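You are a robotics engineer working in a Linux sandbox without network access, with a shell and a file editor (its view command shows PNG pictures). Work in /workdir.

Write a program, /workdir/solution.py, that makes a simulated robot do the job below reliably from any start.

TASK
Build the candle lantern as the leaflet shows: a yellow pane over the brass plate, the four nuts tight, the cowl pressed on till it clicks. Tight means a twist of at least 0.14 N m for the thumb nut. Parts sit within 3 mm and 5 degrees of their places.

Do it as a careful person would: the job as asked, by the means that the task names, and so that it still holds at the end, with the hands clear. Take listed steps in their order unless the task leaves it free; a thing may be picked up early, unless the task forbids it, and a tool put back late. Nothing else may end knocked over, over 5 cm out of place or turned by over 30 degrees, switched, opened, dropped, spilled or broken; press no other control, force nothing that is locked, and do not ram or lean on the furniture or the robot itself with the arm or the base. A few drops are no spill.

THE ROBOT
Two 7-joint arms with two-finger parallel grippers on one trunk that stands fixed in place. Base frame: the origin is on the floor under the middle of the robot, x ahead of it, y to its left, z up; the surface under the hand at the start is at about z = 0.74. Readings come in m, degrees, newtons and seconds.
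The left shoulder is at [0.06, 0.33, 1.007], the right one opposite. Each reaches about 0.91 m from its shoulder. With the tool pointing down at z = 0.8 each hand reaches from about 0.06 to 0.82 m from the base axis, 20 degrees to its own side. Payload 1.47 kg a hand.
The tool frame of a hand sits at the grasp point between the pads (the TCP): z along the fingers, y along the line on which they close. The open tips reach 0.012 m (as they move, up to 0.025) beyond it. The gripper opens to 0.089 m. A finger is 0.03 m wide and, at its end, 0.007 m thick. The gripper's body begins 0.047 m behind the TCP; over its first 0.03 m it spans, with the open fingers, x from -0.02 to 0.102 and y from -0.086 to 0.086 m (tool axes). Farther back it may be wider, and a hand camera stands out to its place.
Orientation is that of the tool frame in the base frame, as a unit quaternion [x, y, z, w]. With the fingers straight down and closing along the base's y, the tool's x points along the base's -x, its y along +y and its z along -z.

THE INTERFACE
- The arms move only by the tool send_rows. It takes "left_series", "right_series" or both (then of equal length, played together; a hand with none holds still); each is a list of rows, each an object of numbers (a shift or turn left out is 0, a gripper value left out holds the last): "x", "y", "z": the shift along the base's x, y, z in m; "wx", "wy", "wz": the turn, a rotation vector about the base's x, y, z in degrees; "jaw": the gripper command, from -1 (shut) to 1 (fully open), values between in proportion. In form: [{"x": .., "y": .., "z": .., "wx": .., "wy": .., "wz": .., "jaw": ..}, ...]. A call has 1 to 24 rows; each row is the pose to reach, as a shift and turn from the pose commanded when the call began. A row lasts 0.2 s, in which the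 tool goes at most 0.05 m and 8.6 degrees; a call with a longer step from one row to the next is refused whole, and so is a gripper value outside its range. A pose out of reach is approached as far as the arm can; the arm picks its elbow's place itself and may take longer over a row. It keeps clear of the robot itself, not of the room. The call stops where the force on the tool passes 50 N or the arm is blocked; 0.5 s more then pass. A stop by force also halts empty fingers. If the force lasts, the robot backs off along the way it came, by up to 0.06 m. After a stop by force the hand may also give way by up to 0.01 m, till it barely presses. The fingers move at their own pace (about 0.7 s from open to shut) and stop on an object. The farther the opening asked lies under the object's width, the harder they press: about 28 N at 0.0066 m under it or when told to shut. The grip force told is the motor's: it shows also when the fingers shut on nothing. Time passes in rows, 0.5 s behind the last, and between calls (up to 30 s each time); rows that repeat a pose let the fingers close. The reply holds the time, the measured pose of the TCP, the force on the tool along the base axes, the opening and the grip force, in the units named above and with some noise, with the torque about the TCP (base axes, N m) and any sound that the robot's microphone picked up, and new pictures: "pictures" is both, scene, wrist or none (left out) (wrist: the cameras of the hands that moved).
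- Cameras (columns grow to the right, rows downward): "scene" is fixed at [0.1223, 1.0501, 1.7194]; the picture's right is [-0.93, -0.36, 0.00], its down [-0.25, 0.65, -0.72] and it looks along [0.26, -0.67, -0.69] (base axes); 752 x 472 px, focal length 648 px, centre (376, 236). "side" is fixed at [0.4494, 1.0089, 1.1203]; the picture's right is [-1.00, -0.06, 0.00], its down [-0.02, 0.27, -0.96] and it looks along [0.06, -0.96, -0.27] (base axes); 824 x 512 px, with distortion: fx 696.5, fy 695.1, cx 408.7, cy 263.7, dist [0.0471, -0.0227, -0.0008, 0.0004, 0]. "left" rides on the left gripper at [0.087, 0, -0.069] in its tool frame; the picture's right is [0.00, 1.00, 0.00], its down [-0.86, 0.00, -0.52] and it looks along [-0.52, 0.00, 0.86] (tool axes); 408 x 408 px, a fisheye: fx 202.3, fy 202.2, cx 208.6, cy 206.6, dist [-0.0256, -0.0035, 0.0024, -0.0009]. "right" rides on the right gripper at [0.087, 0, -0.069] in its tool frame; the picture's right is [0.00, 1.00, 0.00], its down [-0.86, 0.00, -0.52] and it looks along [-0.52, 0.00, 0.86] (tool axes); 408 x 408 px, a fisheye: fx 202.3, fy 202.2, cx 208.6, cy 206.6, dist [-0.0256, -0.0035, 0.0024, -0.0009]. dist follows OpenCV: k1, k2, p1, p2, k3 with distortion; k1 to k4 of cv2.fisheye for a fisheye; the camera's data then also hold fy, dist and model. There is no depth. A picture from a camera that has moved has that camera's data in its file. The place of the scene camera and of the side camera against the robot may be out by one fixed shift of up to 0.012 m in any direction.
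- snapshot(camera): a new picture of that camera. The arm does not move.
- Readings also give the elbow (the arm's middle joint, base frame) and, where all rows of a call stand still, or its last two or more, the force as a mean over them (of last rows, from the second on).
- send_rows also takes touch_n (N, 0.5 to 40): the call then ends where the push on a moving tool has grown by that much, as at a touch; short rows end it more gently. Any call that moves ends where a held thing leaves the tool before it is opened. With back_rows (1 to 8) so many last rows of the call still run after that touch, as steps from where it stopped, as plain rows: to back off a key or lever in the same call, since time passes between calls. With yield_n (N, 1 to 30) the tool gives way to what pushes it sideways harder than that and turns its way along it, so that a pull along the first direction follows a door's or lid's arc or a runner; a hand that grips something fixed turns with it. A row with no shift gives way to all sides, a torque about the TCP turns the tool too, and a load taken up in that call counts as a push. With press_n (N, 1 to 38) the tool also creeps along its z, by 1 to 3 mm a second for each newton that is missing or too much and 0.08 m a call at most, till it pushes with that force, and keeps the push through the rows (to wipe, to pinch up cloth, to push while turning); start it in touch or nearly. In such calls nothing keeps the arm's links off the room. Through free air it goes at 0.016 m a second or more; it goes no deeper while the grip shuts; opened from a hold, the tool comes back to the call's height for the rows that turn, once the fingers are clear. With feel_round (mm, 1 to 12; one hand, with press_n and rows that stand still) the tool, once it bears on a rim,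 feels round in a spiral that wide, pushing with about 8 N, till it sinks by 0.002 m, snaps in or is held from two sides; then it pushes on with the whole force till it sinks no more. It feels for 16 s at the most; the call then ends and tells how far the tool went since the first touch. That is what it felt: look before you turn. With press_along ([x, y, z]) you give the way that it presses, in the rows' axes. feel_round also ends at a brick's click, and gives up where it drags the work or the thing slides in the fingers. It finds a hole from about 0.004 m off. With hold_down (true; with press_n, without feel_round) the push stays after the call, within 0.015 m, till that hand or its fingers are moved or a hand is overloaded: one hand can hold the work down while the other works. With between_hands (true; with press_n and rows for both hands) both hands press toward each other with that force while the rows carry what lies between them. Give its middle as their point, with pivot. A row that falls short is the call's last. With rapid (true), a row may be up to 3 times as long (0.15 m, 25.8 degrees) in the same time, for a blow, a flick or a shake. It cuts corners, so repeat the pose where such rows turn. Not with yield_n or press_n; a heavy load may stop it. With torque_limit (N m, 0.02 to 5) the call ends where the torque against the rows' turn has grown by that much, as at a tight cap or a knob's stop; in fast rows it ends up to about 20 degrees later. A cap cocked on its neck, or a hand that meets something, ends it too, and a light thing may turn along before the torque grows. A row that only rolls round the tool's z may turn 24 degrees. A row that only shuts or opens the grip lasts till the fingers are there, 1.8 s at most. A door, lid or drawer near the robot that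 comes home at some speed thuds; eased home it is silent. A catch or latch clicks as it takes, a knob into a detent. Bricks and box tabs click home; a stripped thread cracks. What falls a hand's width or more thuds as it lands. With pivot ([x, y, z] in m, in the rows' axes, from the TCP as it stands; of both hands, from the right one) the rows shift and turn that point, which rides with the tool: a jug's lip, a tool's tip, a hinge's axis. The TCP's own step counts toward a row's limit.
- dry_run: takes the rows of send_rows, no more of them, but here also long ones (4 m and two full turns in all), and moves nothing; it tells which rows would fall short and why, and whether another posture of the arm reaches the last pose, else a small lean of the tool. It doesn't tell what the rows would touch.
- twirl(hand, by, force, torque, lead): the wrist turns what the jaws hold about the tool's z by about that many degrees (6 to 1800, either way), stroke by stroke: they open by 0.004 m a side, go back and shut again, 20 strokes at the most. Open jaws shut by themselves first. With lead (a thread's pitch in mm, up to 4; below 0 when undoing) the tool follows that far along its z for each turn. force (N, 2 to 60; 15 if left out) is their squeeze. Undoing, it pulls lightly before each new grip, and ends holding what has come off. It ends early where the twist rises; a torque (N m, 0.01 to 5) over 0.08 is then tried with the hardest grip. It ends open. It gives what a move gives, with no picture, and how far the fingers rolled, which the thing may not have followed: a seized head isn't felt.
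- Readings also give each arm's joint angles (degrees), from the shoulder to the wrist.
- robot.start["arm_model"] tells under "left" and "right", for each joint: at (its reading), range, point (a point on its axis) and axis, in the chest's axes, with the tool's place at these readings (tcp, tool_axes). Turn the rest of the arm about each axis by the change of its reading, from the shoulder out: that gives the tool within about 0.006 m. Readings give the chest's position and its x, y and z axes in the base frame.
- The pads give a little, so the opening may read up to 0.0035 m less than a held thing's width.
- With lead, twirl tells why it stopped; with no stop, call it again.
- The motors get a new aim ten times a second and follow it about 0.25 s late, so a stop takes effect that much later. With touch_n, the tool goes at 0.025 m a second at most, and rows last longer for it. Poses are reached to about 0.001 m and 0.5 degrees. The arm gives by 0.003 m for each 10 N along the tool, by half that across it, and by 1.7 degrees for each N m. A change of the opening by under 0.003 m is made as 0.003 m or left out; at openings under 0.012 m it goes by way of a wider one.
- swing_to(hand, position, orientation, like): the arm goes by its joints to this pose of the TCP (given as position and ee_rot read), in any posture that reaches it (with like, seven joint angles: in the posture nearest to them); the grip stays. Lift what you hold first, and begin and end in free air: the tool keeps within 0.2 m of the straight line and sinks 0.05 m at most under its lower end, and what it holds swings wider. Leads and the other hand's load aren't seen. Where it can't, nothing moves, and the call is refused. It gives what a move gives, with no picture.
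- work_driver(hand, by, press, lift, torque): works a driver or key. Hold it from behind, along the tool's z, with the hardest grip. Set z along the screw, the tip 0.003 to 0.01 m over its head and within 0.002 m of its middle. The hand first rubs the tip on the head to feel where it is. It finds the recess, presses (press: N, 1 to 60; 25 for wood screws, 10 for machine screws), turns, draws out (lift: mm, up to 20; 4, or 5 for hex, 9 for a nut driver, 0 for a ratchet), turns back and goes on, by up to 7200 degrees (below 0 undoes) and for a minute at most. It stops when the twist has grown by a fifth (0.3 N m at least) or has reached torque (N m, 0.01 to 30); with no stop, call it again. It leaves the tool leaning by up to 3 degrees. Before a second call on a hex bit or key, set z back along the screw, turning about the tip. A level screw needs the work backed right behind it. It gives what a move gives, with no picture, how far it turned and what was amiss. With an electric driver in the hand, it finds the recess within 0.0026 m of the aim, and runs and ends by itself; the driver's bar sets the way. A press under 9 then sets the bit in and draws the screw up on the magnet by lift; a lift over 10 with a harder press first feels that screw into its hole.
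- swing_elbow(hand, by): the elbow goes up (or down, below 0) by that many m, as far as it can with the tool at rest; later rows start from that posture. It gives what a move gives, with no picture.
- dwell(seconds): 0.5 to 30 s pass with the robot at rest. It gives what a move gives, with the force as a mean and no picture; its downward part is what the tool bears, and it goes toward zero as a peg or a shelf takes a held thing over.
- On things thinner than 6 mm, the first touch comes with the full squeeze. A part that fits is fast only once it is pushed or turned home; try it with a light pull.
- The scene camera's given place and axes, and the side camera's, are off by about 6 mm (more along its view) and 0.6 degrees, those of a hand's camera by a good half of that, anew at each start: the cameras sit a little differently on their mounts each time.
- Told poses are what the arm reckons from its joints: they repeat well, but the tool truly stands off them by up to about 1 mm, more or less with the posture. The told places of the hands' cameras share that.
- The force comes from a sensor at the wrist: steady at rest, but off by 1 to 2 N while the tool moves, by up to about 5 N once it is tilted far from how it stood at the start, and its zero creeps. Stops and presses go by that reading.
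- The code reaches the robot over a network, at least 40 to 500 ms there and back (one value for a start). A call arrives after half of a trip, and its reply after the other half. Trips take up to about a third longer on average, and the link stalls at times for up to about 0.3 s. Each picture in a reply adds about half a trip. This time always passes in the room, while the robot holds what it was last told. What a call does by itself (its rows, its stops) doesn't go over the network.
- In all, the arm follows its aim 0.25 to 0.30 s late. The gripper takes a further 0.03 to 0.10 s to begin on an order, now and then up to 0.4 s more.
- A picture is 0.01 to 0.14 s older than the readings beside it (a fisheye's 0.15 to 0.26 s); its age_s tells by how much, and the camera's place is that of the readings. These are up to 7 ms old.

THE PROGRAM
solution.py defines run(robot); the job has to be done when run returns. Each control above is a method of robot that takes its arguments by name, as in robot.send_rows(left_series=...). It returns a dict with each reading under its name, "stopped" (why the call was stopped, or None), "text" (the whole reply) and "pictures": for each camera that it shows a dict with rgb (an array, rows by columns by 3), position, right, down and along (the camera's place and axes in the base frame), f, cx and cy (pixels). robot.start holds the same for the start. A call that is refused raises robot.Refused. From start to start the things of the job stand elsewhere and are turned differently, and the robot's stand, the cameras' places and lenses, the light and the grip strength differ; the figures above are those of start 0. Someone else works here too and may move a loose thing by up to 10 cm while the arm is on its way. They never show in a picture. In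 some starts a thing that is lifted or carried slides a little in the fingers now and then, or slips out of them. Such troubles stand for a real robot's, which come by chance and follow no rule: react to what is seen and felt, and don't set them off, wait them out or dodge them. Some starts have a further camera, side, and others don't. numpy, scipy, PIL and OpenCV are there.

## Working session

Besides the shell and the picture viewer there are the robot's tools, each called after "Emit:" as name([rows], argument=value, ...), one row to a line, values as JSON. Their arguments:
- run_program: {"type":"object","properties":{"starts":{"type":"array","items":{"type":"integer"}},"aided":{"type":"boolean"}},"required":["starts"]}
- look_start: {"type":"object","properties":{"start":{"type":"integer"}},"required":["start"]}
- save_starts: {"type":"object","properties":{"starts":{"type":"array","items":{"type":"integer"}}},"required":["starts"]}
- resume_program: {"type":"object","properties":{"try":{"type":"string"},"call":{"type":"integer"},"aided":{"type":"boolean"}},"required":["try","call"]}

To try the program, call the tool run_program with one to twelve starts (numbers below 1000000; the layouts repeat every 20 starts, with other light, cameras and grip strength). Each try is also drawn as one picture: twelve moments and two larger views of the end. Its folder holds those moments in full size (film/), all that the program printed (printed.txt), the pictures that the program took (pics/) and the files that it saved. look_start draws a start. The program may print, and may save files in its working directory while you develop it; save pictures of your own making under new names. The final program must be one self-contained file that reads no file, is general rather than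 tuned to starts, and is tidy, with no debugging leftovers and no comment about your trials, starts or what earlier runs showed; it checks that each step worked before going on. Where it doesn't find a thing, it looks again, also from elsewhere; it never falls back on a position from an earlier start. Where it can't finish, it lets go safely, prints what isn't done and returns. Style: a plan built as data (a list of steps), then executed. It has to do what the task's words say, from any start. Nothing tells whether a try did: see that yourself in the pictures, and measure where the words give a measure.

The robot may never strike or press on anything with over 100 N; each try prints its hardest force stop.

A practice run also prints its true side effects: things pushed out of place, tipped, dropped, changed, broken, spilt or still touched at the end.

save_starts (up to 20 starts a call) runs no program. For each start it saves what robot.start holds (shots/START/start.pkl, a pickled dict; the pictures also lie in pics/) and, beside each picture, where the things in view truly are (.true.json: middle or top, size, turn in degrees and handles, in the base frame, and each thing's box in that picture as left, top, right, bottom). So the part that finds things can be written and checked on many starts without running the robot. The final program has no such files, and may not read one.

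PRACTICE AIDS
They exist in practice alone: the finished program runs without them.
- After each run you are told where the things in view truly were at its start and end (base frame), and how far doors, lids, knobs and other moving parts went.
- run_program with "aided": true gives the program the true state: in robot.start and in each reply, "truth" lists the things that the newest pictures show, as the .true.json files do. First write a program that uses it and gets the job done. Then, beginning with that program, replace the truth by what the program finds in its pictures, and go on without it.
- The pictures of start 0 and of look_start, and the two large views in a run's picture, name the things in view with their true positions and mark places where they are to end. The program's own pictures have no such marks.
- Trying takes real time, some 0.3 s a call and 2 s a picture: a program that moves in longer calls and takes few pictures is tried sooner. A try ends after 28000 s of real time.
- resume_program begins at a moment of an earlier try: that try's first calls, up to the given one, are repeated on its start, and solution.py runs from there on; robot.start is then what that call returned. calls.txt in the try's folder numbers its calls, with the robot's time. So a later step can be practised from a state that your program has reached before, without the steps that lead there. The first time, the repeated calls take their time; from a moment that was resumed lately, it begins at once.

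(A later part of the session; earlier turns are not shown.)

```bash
        if abs(hand.gap + 0.5 * MM - kind.width) > min(3 * MM, 0.5 * kind.width):
            hand.open(kind.width + ROOM)
            raise Moved(f"the {kind.name} is not between the fingers")
        off = offset_from(hand.tool, goal) * [1, 0, 1, 0, 1, 0]     # the pads centre it and square it up
        part.grasp = part.value = nudged(np.eye(4), off) @ inverse(grip)
        part.held, hand.held = True, part
        hand.move(shifted(hand.aim, z=0.02), 0.007)
        self.rise(hand)

    def release(self, hand):
        part = hand.held
        part.value, part.held, hand.held = hand.tool @ part.value, False, None
        hand.open(part.kind.width + 10 * MM)

    def put_down(self, hand, place):
        part = hand.held
        goal = place @ inverse(part.value)
        self.travel(hand, goal)
        hand.lower([(goal[2, 3] + 8 * MM, 0.01), (goal[2, 3] - 4 * MM, 1.5 * MM)], TOUCH)
        dbg("put down, short", (hand.tool[2, 3] - goal[2, 3]) * 1000)
        if hand.tool[2, 3] - goal[2, 3] > part.kind.height - part.kind.tips:
            raise Trouble(f"something is in the way of the {part.kind.name}")
        self.release(hand)
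        part.value = place
        self.rise(hand)

    def relay(self, part, suits, turns):
        """Set the part down elsewhere on the table, at a spot that suits what is to follow."""
        for spot in self.free_spots(part):
            places = [spot @ pose(yaw=yaw_of(part.value) + yaw) for yaw in turns]
            if suits(places[0]):
                way = self.ways(part, places)
                if way.cost > 4:
                    way = self.ways(part, places, (0, 12, -12, 24, -24))
                if way.hand:
                    dbg("RELAY", part.kind.name, way.hand.name, way.cost, 180 - tilt_of(way.grip), spot[:2, 3])
                    self.take(way, part)
                    return self.put_down(way.hand, places[way.index])
        raise Trouble(f"the {part.kind.name} cannot be brought within reach")

    def take(self, way, part):
        try:
            self.pick(way.hand, part, way.grip)
        except OutOfReach:
            if not part.held:
                self.barred.append((way.hand, part.value @ way.grip))
            raise

    # Fitting a part to the lantern

    def sight_held(self, view, part):
        """Find the part between the fingers, where it may have slid down."""
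        others, down = self.scene(), -view.tool[2, :3]
        slides = np.arange(-3, (part.kind.height - part.kind.tips) / MM, 1.5) * MM
        places = [shifted(part.grasp, *(slide * down)) for slide in slides]
        pixels = pixels_over(view, np.vstack([apply(view.tool @ place, part.shape.corners()) for place in places]), (24, 140))
        edges, tones = [], []
        for part.value in places:
            edges.append(likeness(view, part, others))
            tones.append(tones_on(view, part, others, pixels))
        scores = np.array(edges) + 20 * np.array([(tone - 0.5).sum() for tone in tones]) / (len(tones[2]) + 20)
        best = int(np.argmax(scores - 0.8 * (np.abs(slides) > 2 * MM)))
        slid = abs(slides[best]) > 2 * MM
        part.value = places[best] if slid else part.grasp
        part.expect((0.6 * MM, 0.4 * MM, 2 * MM if slid else 0.6 * MM), (0.12, 0.6 if slid else 0.25, 0.35), inverse(part.value))
        if not part.kind.period:
            part.weight[5, 5] += 1e8
        fit([(view, [part])], (), others, (2.5, 1.5, 1.0))
        view.load = [(part.shape, part.place(view))]
        dbg("held", "SLID" if slid else "", round(slides[best] * 1000), (part.value - part.grasp)[:3, 3] * 1000, part, np.round(scores, 1)[:12])

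    def entrance(self, step, seat):
        """Where the seat is, going by the tops of the one or two parts that take the new one."""
        hosts = sorted((part for part in self.lantern() if part.kind is step.host), key=lambda part: apart(part.seat, seat))[:2]
        back = inverse(self.base.value)
        tops = [apply(back @ host.value, (0, 0, host.kind.height)) for host in hosts]
        seats = [host.seat[:3, 3] for host in hosts]
        if len(hosts) == 1:
            twist = yaw_of(back @ hosts[0].value @ inverse(hosts[0].seat))
        else:
            twist = math.degrees(np.cross(unit(seats[1] - seats[0]), unit(tops[1] - tops[0]))[2])
        return self.base.value @ pose(*np.mean(tops, 0)[:2], 0, twist) @ pose(*-np.mean(seats, 0)[:2]) @ seat

    def aim(self, hand, step, seat):
        """Bring the held part close over its seat; returns the tool's pose with it seated."""
        part, views = hand.held, []
        hover = step.entry + 6 * MM - seat[2, 3]
        for _ in range(5):
            views = views[-1:] + [hand.look()]
            self.sight_held(views[-1], part)
            if not self.sight_lantern(views):
                self.seek_lantern()
                self.travel(hand, self.base.value @ seat @ inverse(part.value))
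                views = []
                continue
            goal = self.entrance(step, seat) @ inverse(views[-1].slack.value @ part.value)
            shift, rotation = difference(goal, hand.tool)
            dbg("error", shift * 1000, rotation)
            if -shift[2] < hover + 0.02 and np.linalg.norm(shift[:2]) < 3 * MM:
                return goal
            hand.move(at_height(goal, max(hand.aim[2, 3], goal[2, 3] + hover)))
            hand.lower([(goal[2, 3] + hover, 0.01)], TOUCH)
        raise Trouble(f"the {part.kind.name} cannot be lined up")

    def insert(self, hand, step, seat):
        """Lower the held part into its seat. Where it meets an edge, it is lifted off and set down beside that."""
        part = hand.held
        self.travel(hand, self.base.value @ seat @ inverse(part.value))
        corners = part.shape.corners()
        for _ in range(3):
            goal = self.aim(hand, step, seat)
            foot = apply(part.value, corners[corners[:, 2] < corners[:, 2].min() + 0.1 * MM])
            seated, slid = goal[2, 3], max(0.0, (part.value - part.grasp)[2, 3])
            entry = edge = seated + step.entry - seat[2, 3]
            for hop in HOPS[:3] if step.proud else HOPS:
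                hand.settle(at_height(goal @ part.value @ hop @ inverse(part.value), edge + 5 * MM), foot)
                hand.lower([(entry + 1.5 * MM, 2 * MM), (entry - 4.5 * MM, 0.7 * MM), (seated + 5 * MM, 0.01),
                            (seated - slid - 4 * MM, 1.5 * MM)], 3.0)
                short = hand.tool[2, 3] - seated - step.proud
                dbg("lowered, short", short * 1000, hand.force, hand.torque, bool(hand.stopped))
                if short < (2.5 if step.proud else 1.6) * MM:
                    return
                edge = hand.tool[2, 3] if short < 5 * MM and entry - seated > 0.03 else entry
                hand.move(at_height(hand.aim, max(edge, hand.tool[2, 3]) + 5 * MM), 0.005)
            hand.move(at_height(hand.aim, entry + 6 * MM), 0.01)
        raise Trouble(f"the {part.kind.name} does not go in")

    def tighten(self, hand, part):
        """Turn the nut down until the twist says that it is tight."""
        self.release(hand)
        turned = 0.0
        for _ in range(4):
            hand.read(self.robot.twirl(hand=hand.name, by=1800, lead=LEAD, torque=TWIST))
            turned += hand.reply.get("fingers rolled", 0.0)
            dbg("twirl", say(hand.reply), hand.tool[:3, 3] * 1000, hand.gap, hand.torque)
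            if hand.stopped:
                break
        if "torque asked" not in (hand.stopped or ""):
            raise Trouble("the nut does not get tight")

    def press_home(self, hand, part):
        """Push the cowl down until it clicks: in the fingers, and failing that with the fingertips on its dome."""
        hand.heard = ""
        hand.lower([(hand.tool[2, 3] - 14 * MM, MM)], 30)
        dbg("pressed", hand.tool[:3, 3] * 1000, hand.force, say(hand.reply))
        if "snap" not in hand.heard:
            hand.move(shifted(hand.aim, z=max(0.0, hand.force[2]) * 0.3 * MM), 0.005)
        self.release(hand)
        if "snap" not in hand.heard:
            raise Trouble("the cowl does not click")

    def confirm(self, hand, part):
        """Look whether the part sits in its seat."""
        self.rise(hand)
        aside = hand.aim @ pose(0, 0.04)
        self.travel(hand, aside if hand.reaches(aside, EASY_REACH) else hand.aim @ pose(0, -0.04))
        views = [hand.look()]
        for _ in range(2):
            if not self.sight_lantern(views):
                self.seek_lantern()
            share, off = cover(views, part, self.scene(part)), offset_from(self.base.value @ part.seat, part.value)
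            dbg("confirm", part, round(share, 2), off * S6)
            if part.support > 0.45 and share > 0.3 and np.linalg.norm(off[:3]) < 2.5 * MM:
                return
            views = self.look_around(part.middle)
        part.seat = None
        raise Moved(f"the {part.kind.name} is not in its seat")

    def install(self, step):
        seats = step.seats()
        for _ in range(3):
            parts, places = self.loose(step.kind), [self.base.value @ seat for seat in seats]
            if not parts:
                raise Moved(f"no {step.kind.name} is to be found")
            way, part = min(((self.ways(part, places), part) for part in parts), key=lambda pair: pair[0].cost)
            self.target = part
            if way.hand:
                break
            part = self.target = min(parts, key=lambda part: apart(part.value, self.base.value))
            trial = Part(step.kind, part.value)

            def suits(place):
                trial.value = place
                return self.ways(trial, places).cost < 6

            self.relay(part, suits, range(0, 360, 45))
        else:
            raise Trouble(f"no hand can bring the {step.kind.name} to its seat")
        dbg("STEP", step.name, way.hand.name, way.cost)
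        self.take(way, part)
        self.insert(way.hand, step, seats[way.index])
        if step.finish:
            step.finish(self, way.hand, part)
        else:
            self.release(way.hand)
        part.seat = seats[way.index]
        part.value = self.base.value @ part.seat
        self.confirm(way.hand, part)

    def bring_base(self):
        """See that the hand that serves the racks reaches all over the base."""
        rack = np.mean([part.middle for part in self.loose(POST, *PANES)], 0)
        hand = min(self.hands, key=lambda hand: math.dist(hand.shoulder, rack))

        def suits(place, limit=EASY_REACH):
            return all(hand.stretch(downward(*apply(place, (x, y, 0))[:2], self.travel_height(0.08), 0)) < limit for x, y in CORNERS)

        self.target = self.base
        if not suits(self.base.value, FULL_REACH - 5 * MM):
            self.relay(self.base, suits, (0,))
            if not self.sight_lantern(self.look_around(self.base.middle, HALF + 0.12)):
                self.seek_lantern()
            self.overview = self.survey()
        self.find_plate(self.overview)

    # Getting over a trouble

    def recover(self, trouble):
        """Free the hands, and find out afresh what has changed."""
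        spot = self.target.middle
        for hand in self.hands:
            if hand.held and isinstance(trouble, Dropped):
                part, spot = hand.held, hand.tool[:3, 3]
                self.release(hand)
                if part is self.base:
                    self.move_lantern(pose(*part.value[:2, 3], TABLE_HEIGHT, yaw_of(part.value)))
                else:
                    self.parts.remove(part)
            elif hand.held:
                self.set_aside(hand)
                spot = self.target.middle
            self.rise(hand)
        if isinstance(trouble, (Moved, Dropped)):
            self.seek(spot)

    def set_aside(self, hand):
        part = hand.held
        self.rise(hand)
        held, part.value = part.value, hand.tool @ part.value
        spots = [spot @ pose(yaw=yaw_of(part.value) + yaw) for spot in self.free_spots(part) for yaw in SIDES]
        part.value = held
        self.put_down(hand, next(spot for spot in spots if self.cost(hand, spot @ inverse(held), OPEN, 0.08) < math.inf))

    def carry_out(self, action, *arguments):
        for attempt in range(5):
            try:
                return action(*arguments)
            except Trouble as trouble:
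                dbg("TROUBLE", type(trouble).__name__, trouble)
                print("trouble:", trouble)
                if attempt == 4:
                    raise
                self.recover(trouble)
EOF
git mv 2>/dev/null; rm src/h_plan.py; cat > src/i_plan.py <<'EOF'


# ---------------------------------------------------------------------------
# The plan
# ---------------------------------------------------------------------------

RECESS, POCKET = 13 * MM, 13 * MM
POST_TOP = POCKET + POST_LENGTH
FRAME_TOP = POST_TOP + FRAME_THICKNESS
HOOD_FOOT = FRAME_TOP - 6.5 * MM
COWL_FOOT = HOOD_FOOT + 41 * MM


def make_plan():
    """The leaflet's steps, in the frame of a base whose brass plate is on its -y side."""
    plan = [Step("the dish into the recess", DISH, pose(z=RECESS), PLATE_TOP),
            Step("the candle into the dish", CANDLE, pose(z=RECESS + 3 * MM), RECESS + 16 * MM, DISH)]
    plan += [Step(f"post {i + 1} over its rod", POST, pose(x, y, POCKET, 180 + 90 * i), ROD_TOP)
             for i, (x, y) in enumerate(CORNERS)]
    plan += [Step(f"{kind.name} {i % 2 + 1} into its grooves", kind, pose(yaw=yaw) @ pose(0, -ROD, PLATE_TOP), POST_TOP, POST)
             for i, (kind, yaw) in enumerate([(YELLOW_PANE, 0), (YELLOW_PANE, 180), (TEAL_PANE, 90), (TEAL_PANE, 270)])]
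    plan += [Step("the frame over the rods", FRAME, pose(z=POST_TOP), ROD_TOP)]
    plan += [Step(f"nut {i + 1} tight", NUT, pose(x, y, FRAME_TOP), ROD_TOP, BASE, 5 * MM, Builder.tighten)
             for i, (x, y) in enumerate(CORNERS[::2] + CORNERS[1::2])]
    plan += [Step("the hood into the frame", HOOD, pose(z=HOOD_FOOT), FRAME_TOP, FRAME),
             Step("the cowl on the chimney", COWL, pose(z=COWL_FOOT), HOOD_FOOT + 50 * MM, HOOD, 8 * MM, Builder.press_home)]
    return plan


def run(robot):
    builder, plan, done = Builder(robot), make_plan(), 0
    try:
        if STATE:
            restore(builder, STATE); done = STATE["step"]
        else:
            builder.find_kit()
            builder.carry_out(builder.bring_base)
        for step in plan[done:]:
            keep(builder, done)
            builder.carry_out(builder.install, step)
            done += 1
    except (Trouble, robot.Refused) as trouble:
        print(f"Stopped, as {trouble}. Not done: " + "; ".join(step.name for step in plan[done:done + 1]))
    for hand in builder.hands:
        builder.park(hand)
EOF
python - <<'EOF'
s=open('/workdir/src/f_hand.py').read()
s=s.replace('''class OutOfReach''','''class Moved(Trouble):
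    """A part is not where it was thought to be."""


class OutOfReach''')
s=s.replace('''    def bearing(self, tool):''','''    def hanging(self, tool=None):
        """How far the fingertips or what they hold reach below the TCP."""
        up = (self.tool if tool is None else tool)[2, :3]
        points = gripper_shape(0.02).corners()
        if self.held:
            points = np.vstack([points, apply(self.held.value, self.held.shape.corners())])
        return -(points @ up).min()

    def bearing(self, tool):''')
open('/workdir/src/f_hand.py','w').write(s)
s=open('/workdir/src/e_finder.py').read()
s=s.replace('''def pixels_over(view, points, count=30):
    """A grid of pixels over the picture of points."""
    outline = view.project(points)
    return np.stack(np.meshgrid(*np.linspace(outline.min(0), outline.max(0), count).T), -1).reshape(-1, 2)''','''def pixels_over(view, points, counts=(30, 30)):
    """A grid of pixels, so many columns and rows, over the picture of points."""
    lines = [np.linspace(values.min(), values.max(), count) for values, count in zip(view.project(points).T, counts)]
    return np.stack(np.meshgrid(*lines), -1).reshape(-1, 2)''')
open('/workdir/src/e_finder.py','w').write(s)
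s=open('/workdir/dev/harness.py').read()
s=s.replace("hands=[(h.mount.value,h.aim,h.calibrated) for h in b.hands],arm=REC.start['arm_model'] if 'arm_model' in REC.start else None)","hands=[(h.mount.value,h.aim) for h in b.hands],start={k:REC.start[k] for k in('arm_model','chest position')})")
s=s.replace("for h,(m,aim,c) in zip(b.hands,st['hands']): h.mount.value=m; h.aim=aim; h.calibrated=c","for h,(m,aim,*_) in zip(b.hands,st['hands']): h.mount.value=m; h.aim=aim")
s=s.replace('''def dbg(*a): _LOG.append(f"{REC.n if REC else 0}: "+" ".join(_fmt(x) for x in a))''','''def dbg(*a): _LOG.append(f"{REC.n if REC else 0}: "+" ".join(_fmt(x) for x in a))''')
s=s.replace("print('calls',REC.n,","print('SLID',sum('SLID' in l for l in _LOG),'hops',sum('lowered' in l for l in _LOG),'calls',REC.n,")
open('/workdir/dev/harness.py','w').write(s)
s=open('/workdir/dev/mk.py').read()
s=s.replace("    st['start']={k:v for k,v in pickle.load(open('/workdir/runs/008_start0/log.pkl','rb'))[0][2].items() if k in('arm_model','chest position')}\n","")
open('/workdir/dev/mk.py','w').write(s)
EOF
cat > dev/t18.py <<'EOF'
exec(open('/workdir/dev/eng.py').read())
L=load('011'); st=states('011')
for i,k,c in ((145,6,141),(148,6,141),(168,7,164),(171,7,164),(192,8,188),(195,8,188),(216,9,212),(219,9,212),(234,10,0),(253,11,0)):
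    S=st[k]; v=logview(L,i,Unknown(S['hands'][0][0],MM,1)); b=Builder.__new__(Builder)
    b.parts=[Part(KINDS[n],val) for n,val,seat in S['parts'] if seat is not None]
    kind=make_plan()[k].kind; p=Part(kind,np.eye(4)); p.held=True; g=kind.grips()[0]
    if kind is FRAME: g=kind.grips()[1] if 0 else min(kind.grips(),key=lambda g:abs(inverse(g)[1,3]+0.047))
    p.grasp=inverse(g); dbg=lambda *a: show(i,*a); b.sight_held(v,p)
EOF
python dev/t18.py | cut -c1-220
```

```text
145 held  0 [0.17 0.18 0.02] [yellow pane [ 0.17  0.18 74.8 ] yaw -0.23 n [-0.12  0.04] sup 0.98/144] [5.6 5.8 7.5 6.4 6.7 6.4 6.5 6.2 5.8 6.1 6.3 6.4]
148 held SLID 30 [ 0.42 -0.28 31.79] [yellow pane [  0.42  -0.28 106.58] yaw 0.18 n [0.22 0.04] sup 0.93/200] [5.3 5.8 7.5 6.6 6.4 6.6 7.  6.5 6.4 6.6 6.6 6.7]
168 held SLID 22 [ 0.03  0.05 20.95] [yellow pane [ 0.03  0.05 95.74] yaw -0.00 n [-0.09  0.12] sup 0.84/238] [5.3 5.9 6.  6.  6.4 8.  8.8 7.7 7.6 8.  8.1 8.1]
171 held SLID 26 [ 0.2   0.03 26.04] [yellow pane [  0.2    0.03 100.82] yaw -0.07 n [ 0.11 -0.01] sup 0.79/134] [5.  5.5 5.6 5.7 6.  7.5 8.4 7.5 7.6 7.8 8.  8. ]
192 held  0 [-0.02  0.16 -0.23] [teal pane [-0.02  0.16 74.55] yaw -0.29 n [-0.01  0.04] sup 0.65/136] [ 9.9 10.4 11.3 10.1  9.5  9.1  8.8  7.8  7.5  7.7  7.5  7.2]
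195 held  0 [-0.27  0.15 -0.07] [teal pane [-0.27  0.15 74.71] yaw -0.30 n [0.05 0.04] sup 0.57/145] [ 9.9 10.5 11.5 10.3  9.8 10.   9.8  9.   8.7  9.   8.7  8.6]
216 held  0 [ 0.    0.19 -0.31] [teal pane [ 0.    0.19 74.48] yaw -0.24 n [0.06 0.04] sup 0.51/144] [ 9.9 10.4 11.2 10.   9.6  9.6  9.1  8.2  8.   8.1  7.6  7.3]
219 held  0 [ 0.04  0.29 -0.31] [teal pane [ 0.04  0.29 74.47] yaw -0.10 n [0.08 0.03] sup 0.68/145] [10.2 10.9 11.8 10.5 10.1 10.4 10.1  9.5  9.1  9.4  9.2  9. ]
234 held  0 [-0.28  0.18  0.31] [frame [ -0.28 -46.82  26.71] yaw -0.13 n [0.17 0.  ] sup 0.96/426] [ 9.4 15.3 19.  18.7  9.3  6.2  4.6  4.1]
253 held  0 [0.07 0.15 0.13] [nut [ 0.07  0.15 28.93] yaw -0.00 n [ 0. -0.] sup 0.95/37] [ 3.9  7.2  7.2  5.7  0.7 -0.9 -1.9 -2.5 -2.2 -3. ]
```

```bash
cd /workdir && ls -la src dev runs && wc -l src/*.py && cat src/a_geometry.py src/b_shapes.py
```

```text
dev:
total 30900
drwxr-xr-x 2 agent agent    4096 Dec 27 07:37 .
drwxr-xr-x 8 agent agent    4096 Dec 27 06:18 ..
-rw-r--r-- 1 agent agent 1084904 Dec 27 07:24 a.png
-rw-r--r-- 1 agent agent 2056311 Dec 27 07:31 a0.png
-rw-r--r-- 1 agent agent 2036928 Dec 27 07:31 a1.png
-rw-r--r-- 1 agent agent 1483268 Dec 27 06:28 b.png
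-rw-r--r-- 1 agent agent 1742885 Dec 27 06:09 c.png
-rw-r--r-- 1 agent agent 9572503 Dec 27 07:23 colours.pkl
-rw-r--r-- 1 agent agent    2788 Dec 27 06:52 dim.py
-rw-r--r-- 1 agent agent    3448 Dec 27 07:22 eng.py
-rw-r--r-- 1 agent agent    1515 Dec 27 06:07 explib.py
-rw-r--r-- 1 agent agent    3310 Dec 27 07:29 found_1.pkl
-rw-r--r-- 1 agent agent    3310 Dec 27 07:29 found_10.pkl
-rw-r--r-- 1 agent agent    3310 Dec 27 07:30 found_14.pkl
-rw-r--r-- 1 agent agent    3310 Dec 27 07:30 found_17.pkl
-rw-r--r-- 1 agent agent    3310 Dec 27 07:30 found_20.pkl
-rw-r--r-- 1 agent agent    3146 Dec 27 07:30 found_22.pkl
-rw-r--r-- 1 agent agent    3310 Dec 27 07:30 found_24.pkl
-rw-r--r-- 1 agent agent    3310 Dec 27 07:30 found_25.pkl
-rw-r--r-- 1 agent agent    3310 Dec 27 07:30 found_26.pkl
-rw-r--r-- 1 agent agent    3310 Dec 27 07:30 found_27.pkl
-rw-r--r-- 1 agent agent    3310 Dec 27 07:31 found_29.pkl
-rw-r--r-- 1 agent agent    3310 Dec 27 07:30 found_3.pkl
-rw-r--r-- 1 agent agent    3310 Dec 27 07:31 found_31.pkl
-rw-r--r-- 1 agent agent    3310 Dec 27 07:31 found_32.pkl
-rw-r--r-- 1 agent agent    3310 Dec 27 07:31 found_33.pkl
-rw-r--r-- 1 agent agent    3310 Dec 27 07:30 found_8.pkl
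-rw-r--r-- 1 agent agent    2218 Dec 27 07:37 harness.py
-rw-r--r-- 1 agent agent     573 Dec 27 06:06 lay.py
-rw-r--r-- 1 agent agent     683 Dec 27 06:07 lay2.py
-rw-r--r-- 1 agent agent 3032577 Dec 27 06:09 leaf.png
-rw-r--r-- 1 agent agent     689 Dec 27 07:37 mk.py
-rw-r--r-- 1 agent agent    2889 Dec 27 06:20 parts0.py
-rw-r--r-- 1 agent agent     932 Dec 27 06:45 run0.py
-rw-r--r-- 1 agent agent     602 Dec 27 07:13 run1.py
-rw-r--r-- 1 agent agent     963 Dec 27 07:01 run2.py
-rw-r--r-- 1 agent agent     442 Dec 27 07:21 run3.py
-rw-r--r-- 1 agent agent 2062717 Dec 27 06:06 sc0.png
-rw-r--r-- 1 agent agent 2226228 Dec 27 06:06 sc1.png
-rw-r--r-- 1 agent agent 1997064 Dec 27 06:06 sc2.png
-rw-r--r-- 1 agent agent 2000954 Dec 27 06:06 sc3.png
-rw-r--r-- 1 agent agent 2106326 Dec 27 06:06 sc4.png
-rw-r--r-- 1 agent agent     278 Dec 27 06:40 show.py
-rw-r--r-- 1 agent agent     446 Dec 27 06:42 t1.py
-rw-r--r-- 1 agent agent    1608 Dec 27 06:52 t10.py
-rw-r--r-- 1 agent agent    1092 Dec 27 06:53 t11.py
-rw-r--r-- 1 agent agent     644 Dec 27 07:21 t12.py
-rw-r--r-- 1 agent agent    1169 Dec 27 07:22 t13.py
-rw-r--r-- 1 agent agent     900 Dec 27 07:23 t14.py
-rw-r--r-- 1 agent agent     781 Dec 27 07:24 t15.py
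-rw-r--r-- 1 agent agent     651 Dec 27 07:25 t16.py
-rw-r--r-- 1 agent agent    1934 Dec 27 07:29 t17.py
-rw-r--r-- 1 agent agent     638 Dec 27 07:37 t18.py
-rw-r--r-- 1 agent agent    4893 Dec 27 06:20 t2.py
-rw-r--r-- 1 agent agent     768 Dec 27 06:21 t3.py
-rw-r--r-- 1 agent agent     638 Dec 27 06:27 t4.py
-rw-r--r-- 1 agent agent     803 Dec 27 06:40 t5.py
-rw-r--r-- 1 agent agent     955 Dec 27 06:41 t6.py
-rw-r--r-- 1 agent agent     304 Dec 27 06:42 t7.py
-rw-r--r-- 1 agent agent    3819 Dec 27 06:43 t8.py
-rw-r--r-- 1 agent agent     339 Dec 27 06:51 t9.py
-rw-r--r-- 1 agent agent     292 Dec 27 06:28 v1.py

runs:
total 112
drwxr-xr-x 28 agent agent 4096 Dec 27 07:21 .
drwxr-xr-x  8 agent agent 4096 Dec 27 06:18 ..
drwxr-xr-x  4 agent agent 4096 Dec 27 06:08 002_start0
drwxr-xr-x  4 agent agent 4096 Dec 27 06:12 003_start0
drwxr-xr-x  4 agent agent 4096 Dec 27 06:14 004_start0
drwxr-xr-x  4 agent agent 4096 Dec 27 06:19 005_start0
drwxr-xr-x  4 agent agent 4096 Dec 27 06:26 006_start1
drwxr-xr-x  4 agent agent 4096 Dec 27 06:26 006_start10
drwxr-xr-x  4 agent agent 4096 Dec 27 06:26 006_start14
drwxr-xr-x  4 agent agent 4096 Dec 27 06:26 006_start17
drwxr-xr-x  4 agent agent 4096 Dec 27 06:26 006_start3
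drwxr-xr-x  4 agent agent 4096 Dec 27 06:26 006_start8
drwxr-xr-x  4 agent agent 4096 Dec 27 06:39 007_start0
drwxr-xr-x  4 agent agent 4096 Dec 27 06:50 008_start0
drwxr-xr-x  4 agent agent 4096 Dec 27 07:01 009_start0
drwxr-xr-x  4 agent agent 4096 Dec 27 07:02 010_start0
drwxr-xr-x  4 agent agent 4096 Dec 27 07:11 011_start0
drwxr-xr-x  4 agent agent 4096 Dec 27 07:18 012_start0
drwxr-xr-x  4 agent agent 4096 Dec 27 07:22 013_start20
drwxr-xr-x  4 agent agent 4096 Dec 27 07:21 013_start22
drwxr-xr-x  4 agent agent 4096 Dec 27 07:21 013_start24
drwxr-xr-x  4 agent agent 4096 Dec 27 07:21 013_start25
drwxr-xr-x  4 agent agent 4096 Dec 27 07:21 013_start26
drwxr-xr-x  4 agent agent 4096 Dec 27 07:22 013_start27
drwxr-xr-x  4 agent agent 4096 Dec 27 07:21 013_start29
drwxr-xr-x  4 agent agent 4096 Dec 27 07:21 013_start31
drwxr-xr-x  4 agent agent 4096 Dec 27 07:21 013_start32
drwxr-xr-x  4 agent agent 4096 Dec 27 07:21 013_start33

src:
total 104
drwxr-xr-x 2 agent agent  4096 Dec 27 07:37 .
drwxr-xr-x 8 agent agent  4096 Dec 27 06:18 ..
-rw-r--r-- 1 agent agent  2619 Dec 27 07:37 a_geometry.py
-rw-r--r-- 1 agent agent  6199 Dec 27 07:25 b_shapes.py
-rw-r--r-- 1 agent agent  7129 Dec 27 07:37 c_parts.py
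-rw-r--r-- 1 agent agent 13649 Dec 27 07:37 d_vision.py
-rw-r--r-- 1 agent agent  8956 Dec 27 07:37 e_finder.py
-rw-r--r-- 1 agent agent  8218 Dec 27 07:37 f_hand.py
-rw-r--r-- 1 agent agent 12272 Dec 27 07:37 g_bench.py
-rw-r--r-- 1 agent agent 17546 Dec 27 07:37 h_builder.py
-rw-r--r-- 1 agent agent  2125 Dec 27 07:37 i_plan.py
   94 src/a_geometry.py
  128 src/b_shapes.py
  151 src/c_parts.py
  251 src/d_vision.py
  170 src/e_finder.py
  167 src/f_hand.py
  247 src/g_bench.py
  362 src/h_builder.py
   45 src/i_plan.py
 1615 total
import functools
import itertools
import math
import re
from dataclasses import dataclass, field

import cv2
import numpy as np
from scipy import ndimage
from scipy.spatial.transform import Rotation

# ---------------------------------------------------------------------------
# Poses: 4 x 4 matrices, lengths in metres, angles in degrees
# ---------------------------------------------------------------------------

MM = 0.001
UP = np.array([0.0, 0.0, 1.0])
FLIP = np.diag([-1.0, 1.0, -1.0, 1.0])


def pose(x=0.0, y=0.0, z=0.0, yaw=0.0):
    c, s = math.cos(math.radians(yaw)), math.sin(math.radians(yaw))
    return np.array([[c, -s, 0, x], [s, c, 0, y], [0, 0, 1, z], [0, 0, 0, 1.0]])


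def downward(x, y, z, yaw):
    """A tool pose with the fingers straight down; at yaw 0 the camera is on the robot's side."""
    return pose(x, y, z, yaw) @ FLIP


def compose(rotation, position):
    matrix = np.eye(4)
    matrix[:3, :3], matrix[:3, 3] = rotation, position
    return matrix


def turn(vector):
    """The pose that only turns, by a rotation vector in degrees."""
    return compose(Rotation.from_rotvec(vector, degrees=True).as_matrix(), 0.0)


def inverse(matrix):
    return np.linalg.inv(matrix)


def apply(matrix, points):
    return np.asarray(points) @ matrix[:3, :3].T + matrix[:3, 3]


def shifted(matrix, x=0.0, y=0.0, z=0.0):
    return pose(x, y, z) @ matrix


def at_height(matrix, z):
    return shifted(matrix, z=z - matrix[2, 3])


def yaw_of(matrix):
    return math.degrees(math.atan2(-matrix[0, 1], matrix[1, 1]))


def tilt_of(matrix):
    return math.degrees(math.acos(min(1.0, max(-1.0, matrix[2, 2]))))


def wrap(angle, period=360.0):
    return (angle + period / 2) % period - period / 2


def difference(goal, start):
    """Shift and rotation vector (degrees), in base axes, that lead from start to goal."""
    rotation = Rotation.from_matrix(goal[:3, :3] @ start[:3, :3].T)
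    return goal[:3, 3] - start[:3, 3], rotation.as_rotvec(degrees=True)


def nudged(matrix, step):
    """The pose after a step (shift, rotation vector in radians) along its own axes."""
    return matrix @ compose(Rotation.from_rotvec(step[3:]).as_matrix(), step[:3])


def offset_from(reference, matrix):
    """The inverse of nudged."""
    local = inverse(reference) @ matrix
    return np.r_[local[:3, 3], Rotation.from_matrix(local[:3, :3]).as_rotvec()]


def unit(vectors):
    return vectors / np.maximum(np.linalg.norm(vectors, axis=-1, keepdims=True), 1e-12)


def apart(a, b):
    """The distance between two poses, seen from above."""
    return float(np.linalg.norm(a[:2, 3] - b[:2, 3]))


# ---------------------------------------------------------------------------
# Shapes: convex solids (for hiding and clearance) and the edges that a camera sees
# ---------------------------------------------------------------------------

TABLE, WOOD, BRASS, TIN, WAX, COPPER, BLACK, YELLOW, TEAL, HOLE, PALE, THREAD, GREY, PAPER, ROBOT = range(15)


def rectangle(half_x, half_y, x=0.0, y=0.0):
    return np.array([[x + half_x, y + half_y], [x - half_x, y + half_y],
                     [x - half_x, y - half_y], [x + half_x, y - half_y]])


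def polygon(radius, x=0.0, y=0.0, sides=20):
    angles = np.arange(sides) * 2 * np.pi / sides
    return np.c_[x + radius * np.cos(angles), y + radius * np.sin(angles)]


class Shape:
    """A rigid thing in its own frame, whose origin is the middle of its foot."""

    def __init__(self):
        self.solids, self.lines, self.rings, self.drums = [], [], [], []

    def solid(self, material, low, z0, z1, high=None, smooth=False):
        """A convex solid between the outline low at z0 and the outline high at z1."""
        a = np.c_[low, np.full(len(low), z0)]
        b = np.c_[low if high is None else high, np.full(len(low), z1)]
        sides = unit(np.cross(np.roll(a, -1, 0) - a, b - a))
        normals = np.vstack([UP, -UP, sides])
        offsets = np.r_[z1, -z0, (sides * a).sum(1)]
        faces = np.round((normals + 1) * 2) @ [1, 5, 25]
        if smooth:
            faces[2:] = 125
        corners = np.vstack([a, b])
        middle = corners.mean(0)
        radius = np.linalg.norm(corners - middle, axis=1).max()
        self.solids.append((material, normals, offsets, faces, middle, radius, corners))
        return self

    def outline(self, points, z):
        loop = np.c_[points, np.full(len(points), z)]
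        self.lines += list(zip(loop, np.roll(loop, -1, 0)))
        return self

    def cage(self, low, z0, z1, high=None):
        high = low if high is None else high
        self.lines += [(np.r_[a, z0], np.r_[b, z1]) for a, b in zip(low, high)]
        return self.outline(low, z0).outline(high, z1)

    def block(self, material, low, z0, z1, high=None):
        return self.solid(material, low, z0, z1, high).cage(low, z0, z1, high)

    def ring(self, radius, z, x=0.0, y=0.0):
        self.rings.append((x, y, z, radius))
        return self

    def drum(self, material, radius, z0, z1, x=0.0, y=0.0, rims=True):
        self.solid(material, polygon(radius, x, y, 24 if radius > 5 * MM else 10), z0, z1, smooth=True)
        self.drums.append((x, y, z0, z1, radius))
        return self.ring(radius, z0, x, y).ring(radius, z1, x, y) if rims else self

    def add(self, other, place):
        """Take in another shape, which stands upright at place."""
        rotation, shift = place[:3, :3], place[:3, 3]
        for material, normals, offsets, faces, middle, radius, corners in other.solids:
            normals = normals @ rotation.T
            self.solids.append((material, normals, offsets + normals @ shift, faces,
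                                apply(place, middle), radius, apply(place, corners)))
        self.lines += [(apply(place, a), apply(place, b)) for a, b in other.lines]
        self.rings += [(*apply(place, ring[:3]), ring[3]) for ring in other.rings]
        self.drums += [(*apply(place, (x, y, z0)), z1 + shift[2], radius) for x, y, z0, z1, radius in other.drums]
        return self

    def distance(self, points):
        """Roughly how far points are outside the shape."""
        return np.min([(points @ normals.T - offsets).max(1) for _, normals, offsets, *_ in self.solids], 0)

    def corners(self):
        return np.vstack([solid[6] for solid in self.solids])

    def edge_points(self, eye, step):
        """Points along all edges for a camera at eye, their directions, and the edge that each is on."""
        lines = list(self.lines)
        for x, y, z0, z1, radius in self.drums:
            distance = math.hypot(eye[0] - x, eye[1] - y)
            if distance > 1.2 * radius:
                for sign in (1, -1):
                    angle = math.atan2(eye[1] - y, eye[0] - x) + sign * math.acos(radius / distance)
                    foot = [x + radius * math.cos(angle), y + radius * math.sin(angle)]
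                    lines.append((np.r_[foot, z0], np.r_[foot, z1]))
        points, directions = [], []
        for a, b in lines:
            count = max(1, round(math.dist(a, b) / step))
            points.append(a + np.outer((np.arange(count) + 0.5) / count, b - a))
            directions.append(np.tile(unit(b - a), (count, 1)))
        for x, y, z, radius in self.rings:
            count = 6 * max(2, round(radius / step))
            for spokes in np.split(np.c_[polygon(1.0, sides=count), np.zeros(count)], 6):
                points.append([x, y, z] + radius * spokes)
                directions.append(np.cross(UP, spokes))
        labels = np.repeat(np.arange(len(points)), [len(edge) for edge in points])
        return np.vstack(points), np.vstack(directions), labels


def cast(scene, eye, rays):
    """Distance, material and face of what each ray meets first; scene lists (shape, pose)."""
    depth = np.full(len(rays), np.inf)
    material = np.full(len(rays), TABLE)
    face = np.zeros(len(rays))
    for shape, place in scene:
        origin, local = apply(inverse(place), eye), rays @ place[:3, :3]
        for kind, normals, offsets, faces, middle, radius, _ in shape.solids:
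            to_middle = middle - origin
            along = local @ to_middle
            near = np.flatnonzero((to_middle @ to_middle - along ** 2 < radius ** 2) & (along > -radius))
            if not len(near):
                continue
            slope = local[near] @ normals.T
            slope[np.abs(slope) < 1e-9] = 1e-9
            reach = (offsets - normals @ origin) / slope
            entries = np.where(slope < 0, reach, -np.inf)
            entry = entries.max(1)
            hit = (entry < np.where(slope > 0, reach, np.inf).min(1)) & (entry > 0) & (entry < depth[near])
            index = near[hit]
            depth[index], material[index], face[index] = entry[hit], kind, faces[entries[hit].argmax(1)]
    return depth, material, face
```

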